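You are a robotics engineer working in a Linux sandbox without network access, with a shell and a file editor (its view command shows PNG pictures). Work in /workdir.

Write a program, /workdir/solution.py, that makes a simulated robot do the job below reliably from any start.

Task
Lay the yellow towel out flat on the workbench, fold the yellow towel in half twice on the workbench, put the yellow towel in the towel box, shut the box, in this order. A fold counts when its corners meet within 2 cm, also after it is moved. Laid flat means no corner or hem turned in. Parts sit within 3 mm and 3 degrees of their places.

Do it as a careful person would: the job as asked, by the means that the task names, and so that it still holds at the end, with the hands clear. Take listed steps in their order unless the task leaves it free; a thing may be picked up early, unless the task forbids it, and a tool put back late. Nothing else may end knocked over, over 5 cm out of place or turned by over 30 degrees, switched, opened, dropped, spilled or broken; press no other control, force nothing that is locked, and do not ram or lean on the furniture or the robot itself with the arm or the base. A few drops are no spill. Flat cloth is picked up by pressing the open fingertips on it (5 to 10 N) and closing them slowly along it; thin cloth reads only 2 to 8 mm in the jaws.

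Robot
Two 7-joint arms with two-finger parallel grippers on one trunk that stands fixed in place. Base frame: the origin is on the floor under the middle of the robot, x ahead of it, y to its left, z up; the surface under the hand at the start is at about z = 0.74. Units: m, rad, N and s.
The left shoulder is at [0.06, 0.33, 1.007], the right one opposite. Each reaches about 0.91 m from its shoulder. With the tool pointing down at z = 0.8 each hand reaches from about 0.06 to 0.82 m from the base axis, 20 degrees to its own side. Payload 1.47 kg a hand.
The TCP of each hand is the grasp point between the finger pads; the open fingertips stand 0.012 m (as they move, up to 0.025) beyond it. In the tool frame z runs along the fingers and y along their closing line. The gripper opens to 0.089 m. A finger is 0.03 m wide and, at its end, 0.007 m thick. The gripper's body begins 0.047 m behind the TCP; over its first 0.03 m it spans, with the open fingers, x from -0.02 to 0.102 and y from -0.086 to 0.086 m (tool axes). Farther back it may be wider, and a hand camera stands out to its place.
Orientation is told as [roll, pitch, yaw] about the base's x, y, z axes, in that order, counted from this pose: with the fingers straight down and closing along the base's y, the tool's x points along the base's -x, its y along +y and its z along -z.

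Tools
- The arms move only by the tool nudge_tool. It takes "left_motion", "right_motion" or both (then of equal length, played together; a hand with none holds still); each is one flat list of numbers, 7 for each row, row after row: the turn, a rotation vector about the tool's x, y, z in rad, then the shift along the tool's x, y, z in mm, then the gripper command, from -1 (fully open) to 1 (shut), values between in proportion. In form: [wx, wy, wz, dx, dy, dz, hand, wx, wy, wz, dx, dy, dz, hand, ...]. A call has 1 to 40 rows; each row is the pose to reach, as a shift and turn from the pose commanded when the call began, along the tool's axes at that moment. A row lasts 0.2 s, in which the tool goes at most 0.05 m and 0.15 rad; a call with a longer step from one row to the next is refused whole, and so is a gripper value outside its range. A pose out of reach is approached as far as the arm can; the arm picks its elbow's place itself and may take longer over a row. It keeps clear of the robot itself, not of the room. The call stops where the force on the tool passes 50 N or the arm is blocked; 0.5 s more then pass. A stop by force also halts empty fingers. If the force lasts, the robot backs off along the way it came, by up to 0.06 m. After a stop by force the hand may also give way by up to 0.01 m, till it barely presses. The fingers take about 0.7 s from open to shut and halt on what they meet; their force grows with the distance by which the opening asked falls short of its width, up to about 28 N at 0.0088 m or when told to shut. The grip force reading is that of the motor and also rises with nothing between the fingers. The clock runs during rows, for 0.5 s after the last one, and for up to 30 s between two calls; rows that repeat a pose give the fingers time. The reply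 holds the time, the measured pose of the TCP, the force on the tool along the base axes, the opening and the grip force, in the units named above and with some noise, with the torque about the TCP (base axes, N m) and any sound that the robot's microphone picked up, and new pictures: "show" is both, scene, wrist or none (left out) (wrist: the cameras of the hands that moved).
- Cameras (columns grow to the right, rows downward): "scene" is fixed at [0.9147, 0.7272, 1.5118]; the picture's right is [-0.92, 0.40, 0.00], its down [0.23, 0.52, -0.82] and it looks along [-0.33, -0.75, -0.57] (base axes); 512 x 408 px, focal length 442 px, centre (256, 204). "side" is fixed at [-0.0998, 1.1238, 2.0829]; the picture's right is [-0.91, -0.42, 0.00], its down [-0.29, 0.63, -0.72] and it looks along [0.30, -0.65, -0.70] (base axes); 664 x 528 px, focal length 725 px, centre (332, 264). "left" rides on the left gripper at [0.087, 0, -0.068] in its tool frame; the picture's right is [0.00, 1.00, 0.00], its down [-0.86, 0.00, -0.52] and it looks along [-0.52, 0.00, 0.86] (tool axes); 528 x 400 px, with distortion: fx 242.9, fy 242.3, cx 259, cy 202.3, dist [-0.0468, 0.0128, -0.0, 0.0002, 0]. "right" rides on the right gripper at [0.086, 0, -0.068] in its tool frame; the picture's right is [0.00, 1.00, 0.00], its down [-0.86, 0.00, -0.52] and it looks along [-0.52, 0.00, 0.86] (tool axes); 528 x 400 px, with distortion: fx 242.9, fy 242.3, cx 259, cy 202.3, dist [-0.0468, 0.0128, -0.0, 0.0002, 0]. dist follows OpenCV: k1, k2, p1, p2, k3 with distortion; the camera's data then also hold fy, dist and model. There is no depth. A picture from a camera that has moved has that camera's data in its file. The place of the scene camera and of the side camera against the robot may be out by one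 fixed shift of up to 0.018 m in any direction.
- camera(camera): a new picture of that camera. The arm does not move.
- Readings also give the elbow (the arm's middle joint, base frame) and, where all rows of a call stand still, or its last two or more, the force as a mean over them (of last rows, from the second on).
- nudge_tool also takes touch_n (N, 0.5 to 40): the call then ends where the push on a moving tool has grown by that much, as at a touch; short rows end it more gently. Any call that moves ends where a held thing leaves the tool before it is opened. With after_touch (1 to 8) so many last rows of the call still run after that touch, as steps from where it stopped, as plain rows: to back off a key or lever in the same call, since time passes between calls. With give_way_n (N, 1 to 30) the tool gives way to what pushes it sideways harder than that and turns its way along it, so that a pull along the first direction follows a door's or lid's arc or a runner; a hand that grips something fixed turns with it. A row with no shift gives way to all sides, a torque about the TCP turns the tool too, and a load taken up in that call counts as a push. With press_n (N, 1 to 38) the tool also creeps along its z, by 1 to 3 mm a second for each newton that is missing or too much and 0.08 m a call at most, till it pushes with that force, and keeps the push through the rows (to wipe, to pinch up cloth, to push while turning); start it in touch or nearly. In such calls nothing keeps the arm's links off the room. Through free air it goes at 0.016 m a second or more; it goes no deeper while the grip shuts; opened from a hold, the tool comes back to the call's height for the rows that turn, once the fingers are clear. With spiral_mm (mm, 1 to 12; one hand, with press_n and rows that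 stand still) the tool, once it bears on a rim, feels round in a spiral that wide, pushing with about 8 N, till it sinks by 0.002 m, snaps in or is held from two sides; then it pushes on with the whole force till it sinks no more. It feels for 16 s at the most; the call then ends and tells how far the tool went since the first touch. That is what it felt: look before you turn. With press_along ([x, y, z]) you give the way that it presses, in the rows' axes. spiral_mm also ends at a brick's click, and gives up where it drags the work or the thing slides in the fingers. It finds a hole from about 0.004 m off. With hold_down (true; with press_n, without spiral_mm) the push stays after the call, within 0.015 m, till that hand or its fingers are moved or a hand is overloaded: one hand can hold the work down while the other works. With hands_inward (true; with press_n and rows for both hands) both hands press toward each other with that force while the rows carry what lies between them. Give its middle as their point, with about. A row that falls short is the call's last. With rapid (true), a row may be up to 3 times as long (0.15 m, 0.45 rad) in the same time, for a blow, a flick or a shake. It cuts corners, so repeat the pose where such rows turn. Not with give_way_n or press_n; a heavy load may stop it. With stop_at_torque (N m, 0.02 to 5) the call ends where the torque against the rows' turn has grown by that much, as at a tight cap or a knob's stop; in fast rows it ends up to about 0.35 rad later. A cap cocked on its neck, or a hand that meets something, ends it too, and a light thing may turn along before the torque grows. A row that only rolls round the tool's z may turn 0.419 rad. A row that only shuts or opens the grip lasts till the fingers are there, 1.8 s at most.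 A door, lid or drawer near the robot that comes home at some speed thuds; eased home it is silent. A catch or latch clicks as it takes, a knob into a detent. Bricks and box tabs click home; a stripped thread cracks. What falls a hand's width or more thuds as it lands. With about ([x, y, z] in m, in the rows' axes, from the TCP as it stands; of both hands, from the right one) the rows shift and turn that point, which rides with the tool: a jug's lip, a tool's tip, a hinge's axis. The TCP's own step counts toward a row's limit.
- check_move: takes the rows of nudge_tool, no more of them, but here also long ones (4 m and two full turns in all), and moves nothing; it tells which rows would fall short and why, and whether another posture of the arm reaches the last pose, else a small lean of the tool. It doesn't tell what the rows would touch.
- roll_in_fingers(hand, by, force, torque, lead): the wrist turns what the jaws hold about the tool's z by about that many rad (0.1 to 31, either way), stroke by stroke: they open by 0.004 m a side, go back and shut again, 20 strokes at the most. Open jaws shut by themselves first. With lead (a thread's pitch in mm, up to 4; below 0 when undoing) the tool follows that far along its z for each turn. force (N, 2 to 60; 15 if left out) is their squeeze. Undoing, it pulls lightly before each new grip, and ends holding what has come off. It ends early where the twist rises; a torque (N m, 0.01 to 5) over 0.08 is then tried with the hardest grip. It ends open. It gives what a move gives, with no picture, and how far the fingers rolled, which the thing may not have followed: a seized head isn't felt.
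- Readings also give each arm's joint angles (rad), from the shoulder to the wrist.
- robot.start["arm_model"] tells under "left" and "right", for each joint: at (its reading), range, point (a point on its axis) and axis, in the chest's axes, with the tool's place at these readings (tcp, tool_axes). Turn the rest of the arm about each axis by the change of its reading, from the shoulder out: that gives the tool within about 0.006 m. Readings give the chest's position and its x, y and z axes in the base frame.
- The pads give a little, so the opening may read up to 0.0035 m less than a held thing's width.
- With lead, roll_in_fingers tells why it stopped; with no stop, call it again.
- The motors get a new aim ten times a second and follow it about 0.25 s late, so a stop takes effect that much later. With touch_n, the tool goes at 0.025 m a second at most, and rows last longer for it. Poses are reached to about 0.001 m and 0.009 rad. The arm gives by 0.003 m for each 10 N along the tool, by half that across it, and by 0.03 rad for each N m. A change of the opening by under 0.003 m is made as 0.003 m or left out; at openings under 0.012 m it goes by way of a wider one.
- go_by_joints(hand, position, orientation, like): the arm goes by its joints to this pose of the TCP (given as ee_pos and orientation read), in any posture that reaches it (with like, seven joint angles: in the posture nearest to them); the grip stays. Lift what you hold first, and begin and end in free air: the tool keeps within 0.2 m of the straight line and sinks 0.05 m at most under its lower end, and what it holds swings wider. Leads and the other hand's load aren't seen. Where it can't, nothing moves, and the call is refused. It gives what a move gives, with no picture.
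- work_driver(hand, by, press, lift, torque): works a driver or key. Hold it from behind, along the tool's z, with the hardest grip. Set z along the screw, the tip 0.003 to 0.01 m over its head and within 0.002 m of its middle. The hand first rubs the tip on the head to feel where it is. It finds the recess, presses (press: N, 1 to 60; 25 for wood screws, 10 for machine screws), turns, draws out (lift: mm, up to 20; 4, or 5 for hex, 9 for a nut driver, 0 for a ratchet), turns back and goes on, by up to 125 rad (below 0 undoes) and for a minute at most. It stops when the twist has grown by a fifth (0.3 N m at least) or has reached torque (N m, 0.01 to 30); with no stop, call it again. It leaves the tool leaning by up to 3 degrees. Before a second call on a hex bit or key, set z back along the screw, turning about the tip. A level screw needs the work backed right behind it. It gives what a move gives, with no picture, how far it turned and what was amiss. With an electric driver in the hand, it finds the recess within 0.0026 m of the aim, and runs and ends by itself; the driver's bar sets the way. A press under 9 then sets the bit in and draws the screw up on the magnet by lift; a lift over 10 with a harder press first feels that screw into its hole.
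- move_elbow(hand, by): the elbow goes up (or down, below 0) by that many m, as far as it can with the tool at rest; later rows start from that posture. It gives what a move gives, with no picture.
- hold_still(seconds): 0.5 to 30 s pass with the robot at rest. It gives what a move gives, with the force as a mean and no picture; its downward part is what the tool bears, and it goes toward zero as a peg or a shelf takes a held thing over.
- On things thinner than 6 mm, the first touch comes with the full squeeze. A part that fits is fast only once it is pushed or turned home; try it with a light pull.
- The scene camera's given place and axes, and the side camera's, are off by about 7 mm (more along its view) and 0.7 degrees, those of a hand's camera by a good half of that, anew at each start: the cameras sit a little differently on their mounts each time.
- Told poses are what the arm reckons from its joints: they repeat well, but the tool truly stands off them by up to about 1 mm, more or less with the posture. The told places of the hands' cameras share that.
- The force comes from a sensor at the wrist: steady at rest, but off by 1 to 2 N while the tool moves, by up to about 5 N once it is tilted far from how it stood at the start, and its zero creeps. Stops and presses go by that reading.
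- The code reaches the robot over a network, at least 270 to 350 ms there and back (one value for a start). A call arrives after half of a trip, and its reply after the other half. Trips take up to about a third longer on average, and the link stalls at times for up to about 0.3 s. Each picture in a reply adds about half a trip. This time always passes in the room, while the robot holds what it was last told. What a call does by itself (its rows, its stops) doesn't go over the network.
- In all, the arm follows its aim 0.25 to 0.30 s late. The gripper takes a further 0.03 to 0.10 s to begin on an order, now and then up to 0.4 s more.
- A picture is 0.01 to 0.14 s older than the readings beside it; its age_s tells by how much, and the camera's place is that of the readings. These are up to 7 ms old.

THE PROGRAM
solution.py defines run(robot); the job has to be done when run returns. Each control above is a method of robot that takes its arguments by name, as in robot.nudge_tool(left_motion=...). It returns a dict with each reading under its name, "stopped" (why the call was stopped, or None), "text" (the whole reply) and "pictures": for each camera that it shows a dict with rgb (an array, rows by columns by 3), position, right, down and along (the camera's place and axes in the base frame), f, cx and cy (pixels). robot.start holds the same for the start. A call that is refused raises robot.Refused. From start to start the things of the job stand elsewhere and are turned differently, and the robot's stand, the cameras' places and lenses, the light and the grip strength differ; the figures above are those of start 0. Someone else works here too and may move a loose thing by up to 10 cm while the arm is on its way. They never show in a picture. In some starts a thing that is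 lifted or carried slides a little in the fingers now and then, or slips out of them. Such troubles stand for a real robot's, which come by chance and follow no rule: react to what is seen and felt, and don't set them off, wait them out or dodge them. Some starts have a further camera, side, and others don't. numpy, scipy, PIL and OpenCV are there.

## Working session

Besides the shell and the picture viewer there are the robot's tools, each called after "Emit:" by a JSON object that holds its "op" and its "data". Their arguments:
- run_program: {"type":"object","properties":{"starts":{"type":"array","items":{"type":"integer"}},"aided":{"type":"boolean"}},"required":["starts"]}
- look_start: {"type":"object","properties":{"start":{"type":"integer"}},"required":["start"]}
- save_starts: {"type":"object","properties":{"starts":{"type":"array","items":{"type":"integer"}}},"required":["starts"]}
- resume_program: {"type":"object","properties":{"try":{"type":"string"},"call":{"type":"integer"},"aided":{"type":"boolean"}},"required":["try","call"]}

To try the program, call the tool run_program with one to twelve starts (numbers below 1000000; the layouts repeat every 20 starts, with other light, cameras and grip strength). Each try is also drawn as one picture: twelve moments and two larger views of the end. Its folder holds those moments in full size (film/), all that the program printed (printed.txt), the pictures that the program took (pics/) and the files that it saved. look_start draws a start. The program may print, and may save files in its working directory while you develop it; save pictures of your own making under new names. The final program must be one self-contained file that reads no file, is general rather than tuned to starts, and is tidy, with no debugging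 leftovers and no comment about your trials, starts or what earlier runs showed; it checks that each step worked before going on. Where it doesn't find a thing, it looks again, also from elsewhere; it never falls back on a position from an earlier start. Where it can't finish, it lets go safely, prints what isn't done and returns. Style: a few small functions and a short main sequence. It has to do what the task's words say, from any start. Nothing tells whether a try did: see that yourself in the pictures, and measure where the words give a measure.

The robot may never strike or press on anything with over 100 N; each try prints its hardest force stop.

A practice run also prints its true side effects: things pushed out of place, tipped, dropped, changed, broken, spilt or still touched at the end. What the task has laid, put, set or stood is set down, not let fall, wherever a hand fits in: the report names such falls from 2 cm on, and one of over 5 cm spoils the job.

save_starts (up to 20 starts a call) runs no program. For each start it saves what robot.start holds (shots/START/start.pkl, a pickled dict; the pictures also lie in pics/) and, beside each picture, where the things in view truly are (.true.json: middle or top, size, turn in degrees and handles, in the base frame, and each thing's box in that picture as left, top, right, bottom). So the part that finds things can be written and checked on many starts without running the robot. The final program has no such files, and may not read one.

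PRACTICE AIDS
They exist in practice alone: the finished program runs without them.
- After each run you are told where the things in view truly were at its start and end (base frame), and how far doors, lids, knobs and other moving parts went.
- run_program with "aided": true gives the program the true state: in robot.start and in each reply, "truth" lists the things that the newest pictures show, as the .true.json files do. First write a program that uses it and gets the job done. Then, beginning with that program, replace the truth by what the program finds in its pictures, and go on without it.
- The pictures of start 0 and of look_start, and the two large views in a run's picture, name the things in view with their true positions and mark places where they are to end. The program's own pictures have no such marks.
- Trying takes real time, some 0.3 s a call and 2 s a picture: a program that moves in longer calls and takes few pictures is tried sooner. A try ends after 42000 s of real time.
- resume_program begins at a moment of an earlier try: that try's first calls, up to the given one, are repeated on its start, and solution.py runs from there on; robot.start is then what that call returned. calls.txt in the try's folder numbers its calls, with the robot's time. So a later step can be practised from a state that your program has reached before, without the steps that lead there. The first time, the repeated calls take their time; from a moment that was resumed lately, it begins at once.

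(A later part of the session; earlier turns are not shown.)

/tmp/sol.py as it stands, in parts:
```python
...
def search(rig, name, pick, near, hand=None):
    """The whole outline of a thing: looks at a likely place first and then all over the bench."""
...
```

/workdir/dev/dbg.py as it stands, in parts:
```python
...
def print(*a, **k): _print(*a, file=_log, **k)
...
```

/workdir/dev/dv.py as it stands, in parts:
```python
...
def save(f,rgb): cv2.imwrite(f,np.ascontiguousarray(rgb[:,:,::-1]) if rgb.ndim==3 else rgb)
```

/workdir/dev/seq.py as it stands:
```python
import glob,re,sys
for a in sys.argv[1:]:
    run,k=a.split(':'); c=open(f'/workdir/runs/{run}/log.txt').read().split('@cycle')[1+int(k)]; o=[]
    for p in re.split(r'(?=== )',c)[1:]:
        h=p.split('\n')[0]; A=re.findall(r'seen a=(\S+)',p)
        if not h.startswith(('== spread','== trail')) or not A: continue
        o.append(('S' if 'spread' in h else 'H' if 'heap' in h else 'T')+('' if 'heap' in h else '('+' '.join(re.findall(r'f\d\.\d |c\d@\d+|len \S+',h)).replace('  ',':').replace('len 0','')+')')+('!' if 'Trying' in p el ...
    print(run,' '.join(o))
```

Emit:
{"op": "run_program", "data": {"starts": [80,89,92,93,95,97,98,99,103,105,106,111], "aided": true}}

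```text
start 80: the program ran to its end; ended at 1249 s after 470 calls; force stops 0; side effects: none; picture: runs/078_start80/film.png
truly, at the start (base frame, m): yellow towel middle [0.739, 0.195, 0.762], its own corners [[0.768, 0.141, 0.76], [0.842, 0.264, 0.796], [0.641, 0.281, 0.776], [0.644, 0.102, 0.747]], 32% lying open; workbench top [0.647, -0.245, 0.74], turned -90.0 degrees; towel box top [0.467, -0.585, 0.745], turned -90.0 degrees; towel box lid middle [0.425, 0.177, 0.757], turned -1.0 degrees; drip tray middle [0.74, 0.192, 0.754], turned -89.0 degrees
truly, at the end (base frame, m): yellow towel middle [0.462, -0.582, 0.758], its own corners [[0.556, -0.643, 0.748], [0.568, -0.64, 0.75], [0.567, -0.642, 0.758], [0.548, -0.64, 0.767]], 27% lying open; workbench top [0.647, -0.245, 0.74], turned -90.0 degrees; towel box top [0.468, -0.585, 0.745], turned -90.0 degrees; towel box lid middle [0.469, -0.586, 0.805], turned 90.0 degrees; towel box middle [0.468, -0.585, 0.767], turned -90.0 degrees

start 89: the program ran to its end; ended at 1074 s after 410 calls; force stops 0; side effects: none; picture: runs/078_start89/film.png
truly, at the start (base frame, m): yellow towel middle [0.571, 0.186, 0.762], its own corners [[0.602, 0.134, 0.76], [0.67, 0.261, 0.796], [0.468, 0.267, 0.776], [0.481, 0.088, 0.747]], 33% lying open; workbench top [0.597, -0.195, 0.74], turned -90.0 degrees; towel box top [0.417, -0.535, 0.745], turned -90.0 degrees; towel box lid middle [0.344, 0.198, 0.757], turned 0.0 degrees; drip tray middle [0.571, 0.183, 0.754], turned -86.0 degrees; towel box middle [0.417, -0.535, 0.767], turned -90.0 degrees
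truly, at the end (base frame, m): yellow towel middle [0.416, -0.521, 0.757], its own corners [[0.513, -0.587, 0.756], [0.516, -0.591, 0.748], [0.49, -0.603, 0.763], [0.509, -0.587, 0.762]], 29% lying open; workbench top [0.597, -0.195, 0.74], turned -90.0 degrees; towel box top [0.417, -0.535, 0.745], turned -90.0 degrees; towel box lid middle [0.417, -0.533, 0.805], turned 90.0 degrees; towel box middle [0.417, -0.535, 0.767], turned -90.0 degrees

start 92: the program ran to its end; ended at 1134 s after 432 calls; force stops 0; side effects: none; picture: runs/078_start92/film.png
truly, at the start (base frame, m): yellow towel middle [0.738, 0.248, 0.762], its own corners [[0.79, 0.215, 0.76], [0.793, 0.359, 0.796], [0.61, 0.273, 0.776], [0.703, 0.119, 0.747]], 33% lying open; workbench top [0.697, -0.145, 0.74], turned -90.0 degrees; towel box top [0.517, -0.485, 0.745], turned -90.0 degrees; towel box lid middle [0.471, 0.198, 0.757], turned -7.0 degrees; drip tray middle [0.74, 0.245, 0.754], turned -59.0 degrees; towel box middle [0.517, -0.485, 0.767], turned -90.0 degrees
truly, at the end (base frame, m): yellow towel middle [0.421, -0.21, 0.757], its own corners [[0.357, -0.135, 0.743], [0.34, -0.147, 0.753], [0.343, -0.155, 0.776], [0.347, -0.153, 0.784]], 25% lying open; workbench top [0.697, -0.145, 0.74], turned -90.0 degrees; towel box top [0.517, -0.485, 0.745], turned -90.0 degrees; towel box lid middle [0.471, 0.257, 0.757], turned -1.0 degrees; towel box middle [0.517, -0.485, 0.767], turned -90.0 degrees

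start 93: the program ran to its end; ended at 1049 s after 397 calls; force stops 0; side effects: none; picture: runs/078_start93/film.png
truly, at the start (base frame, m): yellow towel middle [0.692, 0.226, 0.762], its own corners [[0.713, 0.169, 0.76], [0.803, 0.28, 0.796], [0.606, 0.324, 0.776], [0.585, 0.146, 0.747]], 33% lying open; workbench top [0.597, -0.195, 0.74], turned -90.0 degrees; towel box top [0.417, -0.535, 0.745], turned -90.0 degrees; towel box lid middle [0.346, 0.171, 0.757], turned 175.0 degrees; drip tray middle [0.692, 0.223, 0.754], turned -96.0 degrees; towel box middle [0.417, -0.535, 0.767], turned -90.0 degrees
truly, at the end (base frame, m): yellow towel middle [0.419, -0.532, 0.758], its own corners [[0.518, -0.599, 0.754], [0.525, -0.593, 0.748], [0.501, -0.603, 0.765], [0.515, -0.594, 0.761]], 28% lying open; workbench top [0.597, -0.195, 0.74], turned -90.0 degrees; towel box top [0.417, -0.535, 0.745], turned -90.0 degrees; towel box lid middle [0.417, -0.536, 0.805], turned -90.0 degrees; towel box middle [0.417, -0.535, 0.767], turned -90.0 degrees

start 95: the program ran to its end; ended at 1123 s after 447 calls; force stops 0; side effects: none; picture: runs/078_start95/film.png
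truly, at the start (base frame, m): yellow towel middle [0.669, 0.32, 0.762], its own corners [[0.697, 0.266, 0.76], [0.773, 0.388, 0.796], [0.572, 0.408, 0.776], [0.573, 0.228, 0.747]], 32% lying open; workbench top [0.697, -0.145, 0.74], turned -90.0 degrees; towel box top [0.517, -0.485, 0.745], turned -90.0 degrees; towel box lid middle [0.423, 0.242, 0.757], turned -7.0 degrees; drip tray middle [0.669, 0.317, 0.754], turned -89.0 degrees; towel box middle [0.517, -0.485, 0.767], turned -90.0 degrees
truly, at the end (base frame, m): yellow towel middle [0.515, -0.479, 0.757], its own corners [[0.617, -0.553, 0.753], [0.617, -0.544, 0.748], [0.58, -0.556, 0.765], [0.615, -0.543, 0.76]], 29% lying open; workbench top [0.697, -0.145, 0.74], turned -90.0 degrees; towel box top [0.517, -0.485, 0.745], turned -90.0 degrees; towel box lid middle [0.517, -0.485, 0.805], turned 90.0 degrees; towel box middle [0.517, -0.485, 0.767], turned -90.0 degrees

start 97: the program ran to its end; ended at 1290 s after 494 calls; force stops 0; side effects: none; picture: runs/078_start97/film.png
truly, at the start (base frame, m): yellow towel middle [0.717, 0.131, 0.762], its own corners [[0.72, 0.07, 0.76], [0.839, 0.151, 0.796], [0.663, 0.25, 0.776], [0.591, 0.086, 0.747]], 33% lying open; workbench top [0.647, -0.295, 0.74], turned -90.0 degrees; towel box top [0.467, -0.635, 0.745], turned -90.0 degrees; towel box lid middle [0.422, 0.105, 0.757], turned -2.0 degrees; towel box middle [0.467, -0.635, 0.767], turned -90.0 degrees
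truly, at the end (base frame, m): yellow towel middle [0.478, -0.626, 0.759], its own corners [[0.573, -0.689, 0.756], [0.573, -0.691, 0.75], [0.562, -0.702, 0.766], [0.57, -0.692, 0.76]], 26% lying open; workbench top [0.647, -0.295, 0.74], turned -90.0 degrees; towel box top [0.467, -0.635, 0.745], turned -90.0 degrees; towel box lid middle [0.468, -0.636, 0.805], turned 90.0 degrees; towel box middle [0.467, -0.635, 0.767], turned -90.0 degrees

start 98: the program ran to its end; ended at 1317 s after 493 calls; force stops 0; side effects: none; picture: runs/078_start98/film.png
truly, at the start (base frame, m): yellow towel middle [0.695, 0.134, 0.762], its own corners [[0.699, 0.073, 0.76], [0.817, 0.156, 0.796], [0.639, 0.252, 0.776], [0.57, 0.087, 0.747]], 32% lying open; workbench top [0.647, -0.245, 0.74], turned -90.0 degrees; towel box top [0.467, -0.585, 0.745], turned -90.0 degrees; towel box lid middle [0.415, 0.118, 0.757], turned 3.0 degrees; towel box middle [0.467, -0.585, 0.767], turned -90.0 degrees; drip tray middle [0.694, 0.131, 0.754], turned -112.0 degrees
truly, at the end (base frame, m): yellow towel middle [0.461, -0.578, 0.758], its own corners [[0.546, -0.649, 0.764], [0.545, -0.643, 0.771], [0.547, -0.659, 0.748], [0.558, -0.654, 0.751]], 27% lying open; workbench top [0.647, -0.245, 0.74], turned -90.0 degrees; towel box top [0.468, -0.585, 0.745], turned -90.0 degrees; towel box lid middle [0.469, -0.586, 0.805], turned 90.0 degrees; towel box middle [0.468, -0.585, 0.767], turned -90.0 degrees

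start 99: the program ran to its end; ended at 1164 s after 430 calls; force stops 0; side effects: none; picture: runs/078_start99/film.png
truly, at the start (base frame, m): yellow towel middle [0.633, 0.241, 0.762], its own corners [[0.671, 0.193, 0.76], [0.721, 0.328, 0.796], [0.52, 0.307, 0.776], [0.557, 0.132, 0.747]], 32% lying open; workbench top [0.597, -0.195, 0.74], turned -90.0 degrees; towel box top [0.417, -0.535, 0.745], turned -90.0 degrees; towel box lid middle [0.374, 0.197, 0.757], turned -1.0 degrees; drip tray middle [0.634, 0.238, 0.754], turned -78.0 degrees
truly, at the end (base frame, m): yellow towel middle [0.451, -0.166, 0.743], its own corners [[0.311, 0.036, 0.752], [0.582, 0.038, 0.745], [0.582, -0.361, 0.743], [0.311, -0.351, 0.757]], 100% lying open; workbench top [0.597, -0.195, 0.74], turned -90.0 degrees; towel box top [0.417, -0.535, 0.745], turned -90.0 degrees; towel box lid middle [0.377, 0.268, 0.757], turned 5.0 degrees; towel box middle [0.417, -0.535, 0.767], turned -90.0 degrees

start 103: the program ran to its end; ended at 1140 s after 445 calls; force stops 0; side effects: none; picture: runs/078_start103/film.png
truly, at the start (base frame, m): yellow towel middle [0.666, 0.242, 0.762], its own corners [[0.704, 0.194, 0.76], [0.755, 0.328, 0.796], [0.554, 0.309, 0.776], [0.589, 0.133, 0.747]], 32% lying open; workbench top [0.647, -0.195, 0.74], turned -90.0 degrees; towel box top [0.467, -0.535, 0.745], turned -90.0 degrees; towel box lid middle [0.397, 0.168, 0.757], turned 10.0 degrees; drip tray middle [0.667, 0.239, 0.754], turned -78.0 degrees
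truly, at the end (base frame, m): yellow towel middle [0.461, -0.525, 0.757], its own corners [[0.556, -0.605, 0.754], [0.555, -0.603, 0.748], [0.534, -0.605, 0.767], [0.552, -0.59, 0.764]], 28% lying open; workbench top [0.647, -0.195, 0.74], turned -90.0 degrees; towel box top [0.467, -0.535, 0.745], turned -90.0 degrees; towel box lid middle [0.468, -0.535, 0.805], turned 90.0 degrees; towel box middle [0.467, -0.535, 0.767], turned -90.0 degrees

start 105: the program ran to its end; ended at 1169 s after 472 calls; force stops 0; side effects: none; picture: runs/078_start105/film.png
truly, at the start (base frame, m): yellow towel middle [0.726, 0.276, 0.762], its own corners [[0.768, 0.231, 0.76], [0.808, 0.369, 0.796], [0.609, 0.333, 0.776], [0.658, 0.161, 0.747]], 32% lying open; workbench top [0.647, -0.095, 0.74], turned -90.0 degrees; towel box top [0.467, -0.435, 0.745], turned -90.0 degrees; towel box lid middle [0.413, 0.275, 0.757], turned 170.0 degrees; drip tray middle [0.727, 0.273, 0.754], turned -74.0 degrees; towel box middle [0.467, -0.435, 0.767], turned -90.0 degrees
truly, at the end (base frame, m): yellow towel middle [0.464, -0.431, 0.759], its own corners [[0.536, -0.51, 0.764], [0.553, -0.491, 0.76], [0.558, -0.501, 0.754], [0.559, -0.508, 0.748]], 29% lying open; workbench top [0.647, -0.095, 0.74], turned -90.0 degrees; towel box top [0.467, -0.436, 0.745], turned -90.0 degrees; towel box lid middle [0.467, -0.437, 0.805], turned -90.0 degrees; towel box middle [0.467, -0.436, 0.767], turned -90.0 degrees

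start 106: the program ran to its end; ended at 1289 s after 492 calls; force stops 0; side effects: none; picture: runs/078_start106/film.png
truly, at the start (base frame, m): yellow towel middle [0.733, 0.271, 0.762], its own corners [[0.734, 0.21, 0.76], [0.856, 0.287, 0.796], [0.683, 0.392, 0.776], [0.606, 0.23, 0.747]], 32% lying open; workbench top [0.647, -0.145, 0.74], turned -90.0 degrees; towel box top [0.467, -0.485, 0.745], turned -90.0 degrees; towel box lid middle [0.395, 0.24, 0.757], turned -172.0 degrees; drip tray middle [0.732, 0.268, 0.754], turned -115.0 degrees
truly, at the end (base frame, m): yellow towel middle [0.461, -0.484, 0.757], its own corners [[0.565, -0.548, 0.757], [0.555, -0.543, 0.765], [0.547, -0.554, 0.748], [0.56, -0.549, 0.752]], 27% lying open; workbench top [0.647, -0.145, 0.74], turned -90.0 degrees; towel box top [0.467, -0.485, 0.745], turned -90.0 degrees; towel box lid middle [0.469, -0.486, 0.805], turned -90.0 degrees; towel box middle [0.467, -0.485, 0.767], turned -90.0 degrees

start 111: the program ran to its end; ended at 1373 s after 530 calls; force stops 0; side effects: none; picture: runs/078_start111/film.png
truly, at the start (base frame, m): yellow towel middle [0.607, 0.361, 0.762], its own corners [[0.636, 0.308, 0.76], [0.709, 0.431, 0.796], [0.507, 0.446, 0.776], [0.513, 0.267, 0.747]], 32% lying open; workbench top [0.597, -0.095, 0.74], turned -90.0 degrees; towel box top [0.417, -0.435, 0.745], turned -90.0 degrees; towel box lid middle [0.339, 0.215, 0.757], turned 167.0 degrees; drip tray middle [0.607, 0.358, 0.754], turned -88.0 degrees; towel box middle [0.417, -0.435, 0.767], turned -90.0 degrees
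truly, at the end (base frame, m): yellow towel middle [0.412, -0.435, 0.758], its own corners [[0.506, -0.493, 0.748], [0.518, -0.489, 0.75], [0.512, -0.498, 0.761], [0.507, -0.498, 0.772]], 27% lying open; workbench top [0.597, -0.095, 0.74], turned -90.0 degrees; towel box top [0.417, -0.435, 0.745], turned -90.0 degrees; towel box lid middle [0.419, -0.436, 0.805], turned -90.0 degrees; towel box middle [0.417, -0.435, 0.767], turned -90.0 degrees; drip tray middle [0.607, 0.358, 0.754], turned -88.0 degrees
```

```bash
cd /workdir; python3 dev/cyc.py 078; python3 dev/reg3.py 078
```

```text
80 57,65,5 n10s sh-8,5 j8,7>6,8 F1 1,-6|6,13 j9>8 F2 1,-5|-5,-3|-1,-14 14 p16.5(24) p15.3(2) p16.1(6) OK ~10 j15>13 BOX -3,7|-9,6|-2,0 11 p16.5(27) p14.6(5) p15.2(4) OK END 11 
80 63,65,9 n5 sh-4,14 j4,4>4,4 F1 -2,1|9,12 j10>8 F2 1,5|-2,0|-2,-7 12 p16.4(27) p15.3(5) p15.9(8) OK ~10 j16>13 BOX -1,14|-4,13|-2,7 14 p16.4(20) p15.0(-2) p14.9(8) OK END 15 
80 63,65,9 n4 sh-6,3 j7,7>6,5 F1 4,3|14,13 j8>7 F2 4,4|8,-1|-5,-20 26 p15.7(15) p12.1(-7) p14.7(-4) NO ~24 j16>13 BOX -2,12|0,10|-5,-9 21 p16.4(15) p11.7(-7) p14.3(1) NO END 20 SHUT {centre:0.469,-0.586,0.805,yaw:90.0,tilt:0}0.468,-0.585,0.767t1248.7 
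89 63,65,9 n8 sh-8,6 j6,6>6,4 F1 -2,0|9,11 j10>9 F2 0,0|4,-4|0,-13 13 p15.0(22) p14.2(0) p14.5(11) OK ~11 j15>13 BOX -2,12|-2,11|-7,5 12 p14.9(25) p14.3(3) p14.3(8) OK END 13 
89 63,65,9 n12 sh9,16 j6,6>6,6 F1 -2,1|0,11 j10>10 F2 -2,0|0,-8|11,-31 34 p15.1(8) p10.7(-14) p12.4(2) NO ~31 j17>14 BOX -3,-3|-4,-6|11,-26 28 p15.4(14) p11.0(-8) p10.0(-1) NO END 29 SHUT {centre:0.417,-0.533,0.805,yaw:90.0,tilt:0}0.417,-0.535,0.767t1073.0 
92 63,65,9 n4 sh-6,10 j6,6>6,6 F1 -3,-5|-1,11 j12>11 F2 -2,-4|-9,-3|-3,-33 33 p12.9(3) p10.3(-19) p12.6(6) NO ~32 j17>12 BOX 1,-2|-8,-2|1,-29 29 p13.9(8) p11.0(-14) p12.6(5) NO END 28 
92 57,70,9 n5 sh-9,6 j7,7>3,6 F1 -5,-3|2,15 j8>8 F2 -6,-3|-1,-4|4,-16 16 p14.5(23) p13.2(1) p12.2(4) OK ~20 j16>13 BOX -6,12|0,11|10,4 18 p14.3(27) p13.7(5) p11.3(-3) NO END 20 
92 57,65,9 n8 sh-12,3 j6,5>5,5 F1 0,-4|3,12 j8>8 F2 0,-2|0,-8|2,-21 21 p14.3(18) p12.8(-4) p13.1(10) OK ~19 j14 !L 
93 57,70,5 n13 sh-17,-8 j6,4>6,4 F1 0,1|0,3 j8>8 F2 1,2|-1,9|-1,-3 12 p14.7(29) p14.4(7) p14.9(13) OK ~11 j17>14 BOX -6,8|-6,11|-8,7 13 p15.4(28) p14.2(6) p14.6(6) OK END 14 
93 57,65,5 n5 sh0,7 j7,13>7,13 F1 -1,-4|-4,7 j9>8 F2 0,-5|-2,-7|3,-26 26 p14.8(14) p13.2(-8) p13.9(10) OK ~25 j16>13 BOX 7,-6|2,-9|12,-24 27 p14.9(16) p10.6(-6) p12.2(1) NO END 26 SHUT {centre:0.417,-0.536,0.805,yaw:-90.0,tilt:0}0.417,-0.535,0.767t1048.3 
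95 63,65,9 k
95 63,70,9 n5 sh5,17 j5,4>4,3 F1 -2,-4|1,13 j10>9 F2 -2,-4|-4,-14|0,-28 28 p15.4(9) p8.4(-13) p13.7(8) NO ~26 j16>13 BOX -5,7|-6,-6|-1,-21 28 p15.1(7) p8.2(-15) p13.9(9) NO END 27 
95 63,70,9 n4 sh-11,-1 j5,5>5,5 F1 1,-1|0,11 j12>11 F2 1,-1|-1,2|8,-8 13 p15.0(29) p14.8(7) p14.3(5) OK ~13 j26>13 BOX 6,-6|9,-6|18,-6 19 p16.5(37) p14.9(15) p13.4(-4) NO END 23 
95 63,65,9 n5s sh8,14 j4,5>4,5 F1 5,-3|-2,7 j13>12 F2 6,-3|-3,-6|6,-36 36 p15.2(4) p11.6(-18) p13.0(5) NO ~36 j16>14 BOX 9,0|-1,-1|11,-37 39 p14.9(1) p11.2(-21) p11.2(2) NO END 39 BOX 9,0|-1,-2|12,-37 39 SHUT {centre:0.517,-0.485,0.805,yaw:90.0,tilt:0}0.517,-0.485,0.767t1122.9 
97 57,70,9 n7s sh-5,-2 j6,6>6,6 F1 1,-9|1,16 j10>8 F2 3,-8|0,-17|0,-21 21 p14.8(15) p9.2(-7) p14.2(10) NO ~20 j18>13 BOX 1,-5|-8,-17|-8,-18 20 p15.2(17) p8.6(-5) p13.8(6) NO END 20 
97 57,70,5 n4 sh2,5 j6,6>6,3 F1 -5,-7|-2,11 j9>9 F2 -4,-8|-10,-2|-3,-14 14 p15.6(24) p14.1(2) p14.1(5) OK ~13 j18>12 BOX -5,-6|-15,7|-6,-2 17 p15.4(24) p14.0(2) p12.7(1) NO END 16 
97 57,70,5 n7s sh2,8 j6,5>6,5 F1 -1,3|3,10 j10>9 F2 -1,2|0,-2|0,-14 16 p15.0(23) p14.8(1) p14.7(12) OK ~14 j18>14 BOX -2,-1|0,-3|11,-12 17 p15.8(27) p15.4(5) p13.6(1) OK END 17 !s !k SHUT {centre:0.468,-0.636,0.805,yaw:90.0,tilt:0}0.467,-0.635,0.767t1289.4 
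98 57,65,9 n4 sh-11,1 j4,7>4,6 F1 0,-5|22,28 !W 
98 57,65,9 n5 sh-5,3 j4,6>4,6 F1 -1,2|5,19 j9>8 F2 -3,3|1,7|-2,-17 24 p16.2(11) p10.2(-11) p13.5(10) NO ~24 j13 !L 
98 63,70,9 n6s sh0,15 j4,5>4,5 F1 -10,-18|2,10 j10>9 F2 -10,-16|-1,-14|0,-28 28 p13.6(7) p5.3(-15) p10.9(0) NO ~24 j16>13 BOX -14,-15|-4,-15|-2,-23 23 p15.1(15) p7.2(-7) p11.6(0) NO END 23 
98 57,70,5 n4 sh-15,-4 j7,5>7,5 F1 0,1|3,10 j10>8 F2 0,1|-1,-9|-10,-16 20 p14.7(17) p11.0(-5) p13.3(4) NO ~18 j17>14 BOX -4,10|-9,-2|-17,-4 19 p15.5(19) p9.0(-3) p12.2(-2) NO END 17 SHUT {centre:0.469,-0.586,0.805,yaw:90.0,tilt:0}0.468,-0.585,0.767t1316.7 
99 63,65,9 n4 sh-20,-11 j9,7>4,4 F1 -5,3|-4,19 j11>11 F2 -6,4|-8,-5|-2,4 11 p15.8(29) p15.3(7) p13.5(5) OK ~10 j16>13 BOX -6,5|-12,0|-10,8 13 p15.1(29) p14.2(7) p13.1(3) NO END 12 
99 63,65,5 HTnTSSSSSHTSSSnSHTSSnSnSn?the towel does not come to lie flat
99 63,65,5 HTSSSS
103 63,70,9 k
103 57,70,5 n4 sh-15,-1 j5,7>5,7 F1 2,0|1,6 j9>9 F2 2,1|-1,6|1,-10 16 p15.4(22) p15.0(0) p14.6(11) OK ~15 j17>12 BOX -5,10|-7,14|-5,-1 16 p15.5(23) p12.3(1) p13.5(9) NO END 15 
103 63,65,9 n4 sh-22,-9 j6,5>5,5 F1 -3,0|4,13 j12>11 F2 -3,2|1,0|0,-2 5 p15.5(35) p14.8(13) p14.8(9) OK ~5 j18>14 BOX -6,6|-3,7|-5,7 9 p15.2(30) p13.6(8) p14.5(5) OK END 12 
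103 63,65,9 n6 sh0,9 j6,6>6,6 F1 0,-6|0,10 j12>10 F2 0,-6|-12,-11|1,-34 34 p15.1(5) p11.4(-17) p13.4(2) NO ~33 j14>13 BOX 2,0|-14,-4|-1,-21 21 p15.1(15) p11.5(-7) p12.6(-1) NO END 23 SHUT {centre:0.468,-0.535,0.805,yaw:90.0,tilt:0}0.467,-0.535,0.767t1139.2 
105 63,70,9 n4 sh-7,-1 j5,8>5,4 F1 0,-3|-3,4 j12>9 F2 0,-2|0,-5|6,-24 25 p13.6(11) p9.9(-11) p12.4(13) NO ~23 j18>16 BOX -3,30|0,29|6,11 30 p16.5(9) p11.4(-13) p14.5(6) NO END 30 
105 63,70,5 n4 sh0,11 j4,5>3,3 F1 6,-6|-1,12 j9>9 F2 7,-6|-9,1|3,-12 18 p14.3(28) p13.1(6) p11.5(-4) NO ~18 j14>12 BOX 8,2|-6,15|7,2 19 p14.4(24) p12.4(2) p12.0(1) OK END 18 
105 63,65,9 n6 sh5,13 j6,10>6,9 F1 -5,-6|-5,15 j10>9 F2 -5,-4|-11,-14|4,-31 31 p13.4(9) p10.1(-13) p11.5(0) NO ~30 j15>13 BOX -7,-1|-17,-7|1,-25 25 p14.1(6) p9.8(-16) p9.2(-5) NO END 25 !k BOX -7,0|-17,-6|2,-23 25 SHUT {centre:0.467,-0.437,0.805,yaw:-90.0,tilt:0}0.467,-0.436,0.767t1168.1 
106 63,70,5 n4 sh-7,-4 j7,7>5,3 F1 0,-6|-9,16 j8>7 F2 -1,-6|-25,1|4,-19 35 p14.0(21) p9.8(-1) p9.8(-18) NO ~38 j15>12 BOX 0,0|-23,6|13,-9 39 p14.7(23) p10.0(1) p8.8(-24) NO END 41 
106 57,70,9 n5 sh1,11 j6,6>6,7 F1 -3,-5|3,10 j11>8 F2 -2,-2|-4,-1|-1,-7 7 p15.2(30) p14.4(8) p13.9(8) OK ~7 j16>13 BOX -4,2|-2,2|4,3 8 p14.5(36) p14.8(14) p13.4(4) OK END 10 
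106 57,65,5 n6s sh-5,2 j5,4>5,4 F1 2,4|21,7 !W 
106 57,70,5 n4 sh-7,12 j8,5>7,5 F1 0,4|4,8 j9>8 F2 1,5|-1,8|-5,-2 11 p15.2(29) p14.1(7) p14.4(8) OK ~11 j16>13 BOX -4,12|-6,16|-12,6 17 p15.0(22) p13.3(0) p14.3(4) OK END 19 SHUT {centre:0.469,-0.486,0.805,yaw:-90.0,tilt:0}0.467,-0.485,0.767t1288.8 
111 63,65,9 n6 sh-9,-5 j10,5>4,5 F1 -1,-9|6,11 j8>8 F2 0,-8|1,-15|-3,-24 24 p15.6(14) p9.3(-8) p14.1(7) NO ~20 j17>13 BOX -2,-6|-1,-16|-4,-18 18 p16.6(19) p9.0(-3) p13.7(7) NO END 18 
111 57,65,5 n4 sh1,11 j4,5>4,5 F1 5,-10|4,12 j11>10 F2 1,-5|0,-11|2,-18 18 p15.4(20) p10.2(-2) p14.2(7) NO ~15 j15>12 BOX 1,1|-2,-2|2,-7 8 p15.5(24) p14.4(2) p14.6(8) OK END 9 
111 63,65,5 n9 sh-18,-6 j5,8>5,7 F1 -1,-1|7,15 j8>8 F2 -1,1|7,-6|-8,-13 17 p14.3(24) p13.6(2) p14.3(-3) OK ~12 j18>12 BOX -4,12|4,5|2,-1 14 p15.9(24) p13.2(2) p13.0(0) NO END 15 BOX -4,13|5,7|5,1 15 !s !s SHUT {centre:0.419,-0.436,0.805,yaw:-90.0,tilt:0}0.417,-0.435,0.767t1372.0 
106 1178.3 depth  40  46  50  39 | hem  31  32  31  27 | z   0   6  13  18 | [16, 13] | change  -5   6 , -5   6 , -8   7
99  275.1 depth  41  44  35  44 | hem  32  26  24  30 | z   0   4  11  14 | [16, 13] | change   0   1 , -4   5 , -8   5
89  416.3 depth  42  43  39  32 | hem  31  32  35  31 | z   2   9  14  19 | [15, 13] | change  -3  11 , -7  13 , -8  15
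93  579.3 depth  42  44  51  40 | hem  30  31  30  30 | z   0   5  14  18 | [17, 14] | change  -7   6 , -6   2 , -8   9
103  637.9 depth  43  46  43  42 | hem  31  28  32  31 | z   0   5  10  16 | [18, 14] | change  -3   3 , -4   7 , -5   8
80  812.3 depth  45  50  45  40 | hem  28  30  27  26 | z   0   6  15  21 | [16, 13] | change  -2   9 , -3  13 ,  0  12
103  325.9 depth  45  47  52  38 | hem  31  33  30  34 | z   0   5  14  17 | [17, 12] | change  -7   8 , -5   7 , -8   6
92  320.6 depth  45  41  43  13 | hem  34  31  25  31 | z   0   7  13  20 | [17, 12] | change   4   2 ,  1   0 ,  4   3
98 1201.1 depth  45  47  36  32 | hem  32  32  32  23 | z   0   6  17  23 | [17, 14] | change  -4   8 , -9   7 , -9  10
95  673.7 depth  46  46  50  41 | hem  24  25  24  33 | z   0   6  11  21 | [26, 13] | change   5  -6 ,  9 -10 ,  9  -1
111  346.2 depth  46  38  32  26 | hem  32  30  32  27 | z   0  12  16  21 | [17, 13] | change  -1   2 , -3  -2 , -2   2
111 1183.3 depth  47  48  42  36 | hem  24  23  31  21 | z   0   5  12  24 | [18, 12] | change  -3  11 , -3  10 ,  5  10
95  983.4 depth  47  44  44  12 | hem  28  33  25  34 | z   0   9  16  17 | [16, 14] | change   3   3 ,  1   2 ,  3  -2
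80 1131.1 depth  48  51  47  27 | hem  19  23  28  19 | z   0   6  13  21 | [16, 13] | change  -6   9 , -9  11 , -4  11
97 1134.1 depth  48  50  47  36 | hem  31  30  31  33 | z   2   9  18  21 | [18, 14] | change  -1  -3 ,  0  -2 ,  9   0
98  860.2 depth  48  34  34  24 | hem  31  20  30  29 | z  10   6  10  16 | [16, 13] | change  -4   0 , -4  -1 , -2   1
97  708.1 depth  48  40  47  37 | hem  33  29  24  32 | z   3   7  19  21 | [18, 12] | change  -2   2 , -6   8 , -6   9
97  385.8 depth  48  40  32  28 | hem  31  33  29  31 | z   0   9  14  20 | [18, 13] | change  -2   3 , -8  -1 ,-11   2
111  677.0 depth  48  45  39  34 | hem  26  29  27  31 | z   0   5  11  24 | [15, 12] | change  -2   4 , -2   7 , -2   7
80  465.2 depth  49  44  45  39 | hem  29  29  21  27 | z   0   6  15  23 | [15, 13] | change  -3  12 , -1  10 ,  0  10
89  966.0 depth  49  48  42  22 | hem  19  18  19  32 | z   0  14  17  18 | [17, 14] | change  -2  -2 , -4   1 , -2   2
105 1012.7 depth  50  48  37  20 | hem  31  27  20  36 | z   2   7  13  17 | [15, 13] | change  -3   1 , -6   5 , -3   5
105  306.4 depth  50  48  45  28 | hem  29  29  29  36 | z   1   6  19  19 | [18, 16] | change  -3  32 ,  0  34 , -3  32
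103 1032.4 depth  51  45  41  17 | hem  33  33  22  35 | z   0   9  17  20 | [14, 13] | change   2   6 , -3   6 , -4  12
95  356.9 depth  51  47  38  25 | hem  31  29  26  32 | z   3   8  14  24 | [16, 13] | change  -4  11 , -2   7 , -3   5
93  939.8 depth  51  46  43  26 | hem  30  30  28  34 | z   0   7  15  20 | [16, 13] | change   7  -1 ,  4  -1 ,  7   1
92  664.1 depth  52  50  48  36 | hem  24  18  23  32 | z   0   6  11  18 | [16, 13] | change   0  14 ,  1  15 ,  2  20
105  620.1 depth  52  47  54  43 | hem  21  29  12  26 | z   0   5  16  21 | [14, 12] | change   0   8 ,  2  13 ,  2  12
106  628.7 depth  53  50  51  47 | hem  31  29  27  33 | z   0   7  12  19 | [16, 13] | change  -2   5 ,  2   3 ,  3   9
106  290.6 depth  53  47  53  35 | hem  24  25  -0  34 | z   0   6  14  14 | [15, 12] | change   0   6 ,  1   4 ,  5  10
```

```bash
cd /workdir; grep -n "right + beside" runs/069_start80/solution.py; python3 dev/seq.py 078_start99:2 | cut -c1-220; python3 dev/seq.py 078_start99:3 | cut -c1-220
```

```text
893:    turn_over(rig, {"right": (right + beside, left + beside, -np.pi)}, across, 2)
078_start99 H.35 T(c3@20).45 S(f2.3:c1@68 f1.4:c3@2 .399).45 S(f1.0:c1@77 f1.3:c3@10 .375).54 S(f2.3:c1@31 f1.0:c2@2 .371).94Traceback (most recent call last):
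  File "/workdir/dev/seq.py", line 3, in <module>
    run,k=a.split(':'); c=open(f'/workdir/runs/{run}/log.txt').read().split('@cycle')[1+int(k)]; o=[]
                          ~~~~~~~~~~~~~~~~~~~~~~~~~~~~~~~~~~~~~~~~~~~~~~~~~~~~~~~~~~~^^^^^^^^^^
IndexError: list index out of range
```

```bash
cd /workdir; diff <(sed -n '/^# -* folding/,/^def thickness_at/p' runs/069_start80/solution.py) <(sed -n '/^# -* folding/,/^def thickness_at/p' src/e_fold.py); python3 dev/seq.py 078_start99:1; awk '/@cycle/{n++} n==2' runs/078_start99/log.txt | grep -A1 "seen a=\(0.9\|1\.\)" | grep -v '^--' | cut -c1-250; ls runs/078_start99/pics | tail -5
```

```text
5c5
< DEPTH = {1: 0.038, 2: 0.050, 4: 0.075}    # how far from the edge so many layers are pinned to be scooped up
---
> DEPTH = {1: 0.038, 2: 0.058, 4: 0.066}    # how far from the edge so many layers are pinned to be scooped up
7c7,8
< INSET = {"left": 0.001, "right": 0.012}   # inner layers stick out after the second fold, so they are laid inward
---
> INSET = {"left": 0.003, "right": 0.012}   # inner layers stick out after the second fold, so they are laid inward
> SHORT = 0.005         # and the second fold is laid this much short
110c111
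<     turn_over(rig, {"right": (right + beside, left + beside, -np.pi)}, across, 2)
---
>     turn_over(rig, {"right": (right + beside, left + beside - SHORT * across, -np.pi)}, across, 2)
078_start99 H.18 T(c2@149)!.18 T(c2@7).58 S(f2.3:c1@102 f1.1:c3@2 .403).57 S(f1.0:c0@1 f1.8:c3@1 .368).74 S(f1.7:c0@1 f3.1:c2@93 .375).52 S(f3.8:c0@7 f1.0:c3@2 .369).45 S(f4.3:c0@1 f0.6:c3@3 .366).48 H.34 T(c0@19).41 S(f0.7:c2@55 f1.5:c0@20 .408).75 S(f1.1:c3@124 f0.7:c1@2 .430).67 S(f1.6:c3@1 f1.1:c0@2 .388)!.67 S(f1.4:c3@112 f0.7:c0@1 .420).44 H.30 T(c1@22).51 S(f2.2:c2@117 f1.8:c1@9 .407).76 S(f1.2:c3@2 f1.1:c0@3 .379)!.75 S(f1.3:c3@1 f0.7:c0@2 .382)!.75 S(f1.2:c3@2 f0.8:c0@1 .388)!.75
450_right.png
463_right.json
463_right.png
475_right.json
475_right.png
```

```bash
cd /workdir; python3 - <<'E'
import glob,re,numpy as np
tot=0
for f in sorted(glob.glob('runs/078_*/log.txt')+glob.glob('runs/069_*/log.txt')):
    L=open(f).read().split('\n'); tot+=sum(l.startswith(('== spread','== trail')) for l in L)
    for i,l in enumerate(L):
        if 'found no cloth' in l:
            k=max(j for j in range(i) if L[j].startswith('== ')); t=max(j for j in range(k) if 'true [[' in L[j])
            C=np.array(eval(re.search(r'true (\S+)',L[t])[1]))
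            hs=re.findall(r'\| (.) (\S+) w=(\S+) j=(\S+)',L[i-1]); o=[]
            for h,p,w,j in hs:
                p=np.array(eval(p))
                if float(w)<.0016:
                    d=np.linalg.norm(C[:,:2]-p[:2],axis=1); o.append(f"{h} {p} w={w} r={np.hypot(p[0]-.06,p[1]-(.33 if h=='l' else -.33)):.2f} dc={1000*d.min():.0f} cz={C[d.argmin(),2]}")
            print(f[5:17],L[k][3:9],*o,[x.strip() for x in L[k:i] if 'press' in x])
print(tot)
E
```

```text
069_start80/ trail  r [ 0.303 -0.419  0.774] w=0.0 r=0.26 dc=83 cz=0.743 ['press [-2] [np.float64(6.0)]']
069_start80/ trail  r [ 0.335 -0.264  0.792] w=0.0 r=0.28 dc=138 cz=0.743 ['press [0] [np.float64(6.7)]']
069_start80/ trail  r [ 0.339 -0.261  0.786] w=0.0 r=0.29 dc=139 cz=0.745 ['press [-2] [np.float64(5.7)]']
069_start80/ trail  r [ 0.345 -0.259  0.785] w=0.0 r=0.29 dc=139 cz=0.744 ['press [-2] [np.float64(6.0)]']
069_start80/ trail  r [ 0.351 -0.271  0.786] w=0.0 r=0.30 dc=140 cz=0.747 ['press [-1] [np.float64(6.2)]']
069_start80/ trail  r [ 0.332 -0.454  0.777] w=0.0 r=0.30 dc=77 cz=0.77 ['press [-2] [np.float64(6.1)]']
069_start80/ trail  r [ 0.359 -0.247  0.782] w=0.0003 r=0.31 dc=139 cz=0.761 ['press [-2] [np.float64(6.0)]']
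069_start83/ spread l [0.454 0.062 0.775] w=0.0 r=0.48 dc=17 cz=0.743 ['press [-1,-1] [np.float64(6.8), np.float64(7.1)]']
069_start83/ spread l [0.459 0.051 0.776] w=0.0 r=0.49 dc=19 cz=0.743 ['press [0,-1] [np.float64(6.6), np.float64(7.2)]']
069_start87/ spread l [0.439 0.117 0.775] w=0.0 r=0.43 dc=17 cz=0.744 ['press [-1,-1] [np.float64(7.1), np.float64(7.1)]']
069_start87/ spread l [0.447 0.097 0.775] w=0.0 r=0.45 dc=17 cz=0.744 ['press [-1,-1] [np.float64(6.7), np.float64(7.3)]']
069_start87/ spread r [ 0.329 -0.276  0.773] w=0.0 r=0.27 dc=82 cz=0.743 ['press [-2,-1] [np.float64(6.8), np.float64(5.8)]']
069_start87/ spread r [ 0.307 -0.28   0.767] w=0.0 r=0.25 dc=19 cz=0.77 ['press [-2,-2] [np.float64(5.3), np.float64(5.9)]']
069_start88/ spread r [ 0.326 -0.301  0.77 ] w=0.0015 r=0.27 dc=9 cz=0.761 ['press [-2,-1] [np.float64(7.2), np.float64(6.3)]']
069_start88/ trail  r [ 0.432 -0.216  0.778] w=0.0015 r=0.39 dc=106 cz=0.742 ['press [-2] [np.float64(6.2)]']
069_start88/ trail  r [ 0.437 -0.216  0.778] w=0.0015 r=0.39 dc=107 cz=0.742 ['press [-2] [np.float64(5.9)]']
069_start88/ trail  r [ 0.41  -0.212  0.778] w=0.0 r=0.37 dc=108 cz=0.742 ['press [-2] [np.float64(6.0)]']
069_start88/ trail  r [ 0.418 -0.216  0.778] w=0.0 r=0.38 dc=103 cz=0.742 ['press [-2] [np.float64(6.5)]']
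069_start88/ trail  r [ 0.416 -0.218  0.777] w=0.0 r=0.37 dc=109 cz=0.743 ['press [-2] [np.float64(5.8)]']
069_start88/ trail  r [ 0.424 -0.216  0.777] w=0.0011 r=0.38 dc=106 cz=0.743 ['press [-2] [np.float64(6.5)]']
069_start88/ spread l [0.344 0.051 0.775] w=0.0 r=0.40 dc=3 cz=0.751 ['press [0,-1] [np.float64(5.5), np.float64(6.6)]']
069_start89/ trail  r [ 0.52  -0.064  0.772] w=0.0007 r=0.53 dc=17 cz=0.746 ['press [-1] [np.float64(6.1)]']
069_start89/ trail  r [ 0.422 -0.324  0.786] w=0.0 r=0.36 dc=18 cz=0.759 ['press [-1] [np.float64(6.3)]']
069_start90/ spread r [ 0.361 -0.358  0.774] w=0.0004 r=0.30 dc=56 cz=0.743 ['press [-2,-1] [np.float64(5.9), np.float64(6.1)]']
069_start91/ trail  r [ 0.273 -0.128  0.772] w=0.0 r=0.29 dc=172 cz=0.761 ['press [-2] [np.float64(6.3)]']
069_start91/ trail  r [ 0.402 -0.13   0.786] w=0.0 r=0.40 dc=118 cz=0.751 ['press [-2] [np.float64(6.1)]']
069_start94/ trail  r [ 0.51  -0.093  0.771] w=0.0011 r=0.51 dc=18 cz=0.747 ['press [-2] [np.float64(7.2)]']
069_start94/ spread r [ 0.41  -0.341  0.769] w=0.0011 r=0.35 dc=23 cz=0.744 ['press [-2,-1] [np.float64(5.4), np.float64(6.2)]']
078_start105 trail  r [ 0.405 -0.124  0.78 ] w=0.0 r=0.40 dc=107 cz=0.743 ['press [-2] [np.float64(5.4)]']
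078_start105 spread l [0.316 0.149 0.775] w=0.0 r=0.31 dc=13 cz=0.767 ['press [0,-1] [np.float64(7.3), np.float64(7.6)]']
078_start106 trail  r [ 0.397 -0.167  0.788] w=0.0 r=0.37 dc=104 cz=0.77 ['press [-1] [np.float64(6.3)]']
078_start106 trail  r [0.721 0.001 0.777] w=0.0 r=0.74 dc=79 cz=0.747 ['press [-2] [np.float64(5.3)]']
078_start111 spread l [0.434 0.17  0.775] w=0.0 r=0.41 dc=18 cz=0.745 ['press [0,-1] [np.float64(7.7), np.float64(7.2)]']
078_start80/ spread r [ 0.35  -0.273  0.774] w=0.0 r=0.30 dc=24 cz=0.751 ['press [-2,-2] [np.float64(6.4), np.float64(6.0)]']
078_start80/ trail  r [ 0.358 -0.297  0.779] w=0.0 r=0.30 dc=80 cz=0.748 []
078_start80/ spread l [ 0.617 -0.174  0.771] w=0.0 r=0.75 dc=18 cz=0.745 ['press [-2,-1] [np.float64(6.5), np.float64(6.7)]']
078_start80/ trail  r [ 0.406 -0.263  0.777] w=0.0007 r=0.35 dc=105 cz=0.743 ['press [-2] [np.float64(5.6)]']
078_start89/ spread l [0.484 0.054 0.792] w=0.0 r=0.51 dc=18 cz=0.751 ['press [-1,-1] [np.float64(7.8), np.float64(6.8)]']
078_start89/ trail  r [ 0.352 -0.21   0.786] w=0.0 r=0.32 dc=140 cz=0.757 ['press [0] [np.float64(6.4)]']
078_start89/ spread l [ 0.284 -0.004  0.768] w=0.0 r=0.40 dc=46 cz=0.814 ['press [-2,-2] [np.float64(6.4), np.float64(6.7)]']
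078_start93/ spread r [ 0.326 -0.342  0.777] w=0.0 r=0.27 dc=79 cz=0.767 ['press [-1,-2] [np.float64(7.2), np.float64(6.0)]']
078_start95/ trail  r [ 0.379 -0.154  0.783] w=0.0 r=0.36 dc=111 cz=0.756 ['press [-1] [np.float64(7.3)]']
078_start99/ trail  r [ 0.364 -0.212  0.787] w=0.0 r=0.33 dc=149 cz=0.772 ['press [1] [np.float64(6.7)]']
078_start99/ spread l [0.41  0.054 0.775] w=0.0 r=0.45 dc=22 cz=0.744 ['press [-1,-1] [np.float64(7.1), np.float64(6.3)]']
078_start99/ spread l [0.451 0.048 0.775] w=0.0 r=0.48 dc=22 cz=0.744 ['press [-1,-1] [np.float64(7.2), np.float64(6.6)]']
078_start99/ spread l [0.451 0.042 0.775] w=0.0 r=0.49 dc=21 cz=0.744 ['press [0,-1] [np.float64(6.2), np.float64(6.4)]']
078_start99/ spread l [0.456 0.036 0.775] w=0.0 r=0.49 dc=20 cz=0.744 ['press [-1,-1] [np.float64(6.2), np.float64(6.4)]']
505
```

```bash
cd /workdir; ls runs/078_start99/pics | grep png | tail -16 | tr '\n' ' '; cat > /tmp/m.py <<'E'
import sys,numpy as np
from PIL import Image
Image.fromarray(np.hstack([np.array(Image.open(f'/workdir/runs/{a}.png').convert('RGB'))[:300] for a in sys.argv[1:]])).save('/tmp/o.png')
E
grep "lid \[" runs/078_start99/log.txt | cut -c1-150; a=($(ls runs/078_start99/pics | grep png | tail -14 | sed 's/.png//')); python3 /tmp/m.py 078_start99/pics/${a[0]} 078_start99/pics/${a[1]}
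```

```text
373_right.png 382_right.png 390_right.png 399_right.png 401_right.png 403_left.png 405_left.png 407_left.png 415_left.png 418_right.png 420_right.png 428_right.png 438_right.png 450_right.png 463_right.png 475_right.png     lid [0.3715 0.1951 1.5692] true {'centre': [0.374, 0.197, 0.757], 'yaw': -1.0, 'tilt': 0}
    lid [ 0.3677  0.1701 -1.5508] true {'centre': [0.37, 0.172, 0.757], 'yaw': 1.0, 'tilt': 0}
    lid [ 0.3672  0.1706 -1.5508] true {'centre': [0.37, 0.172, 0.757], 'yaw': 1.0, 'tilt': 0}
    lid [0.3688 0.2051 1.5692] true {'centre': [0.371, 0.206, 0.757], 'yaw': 0.0, 'tilt': 0}
```

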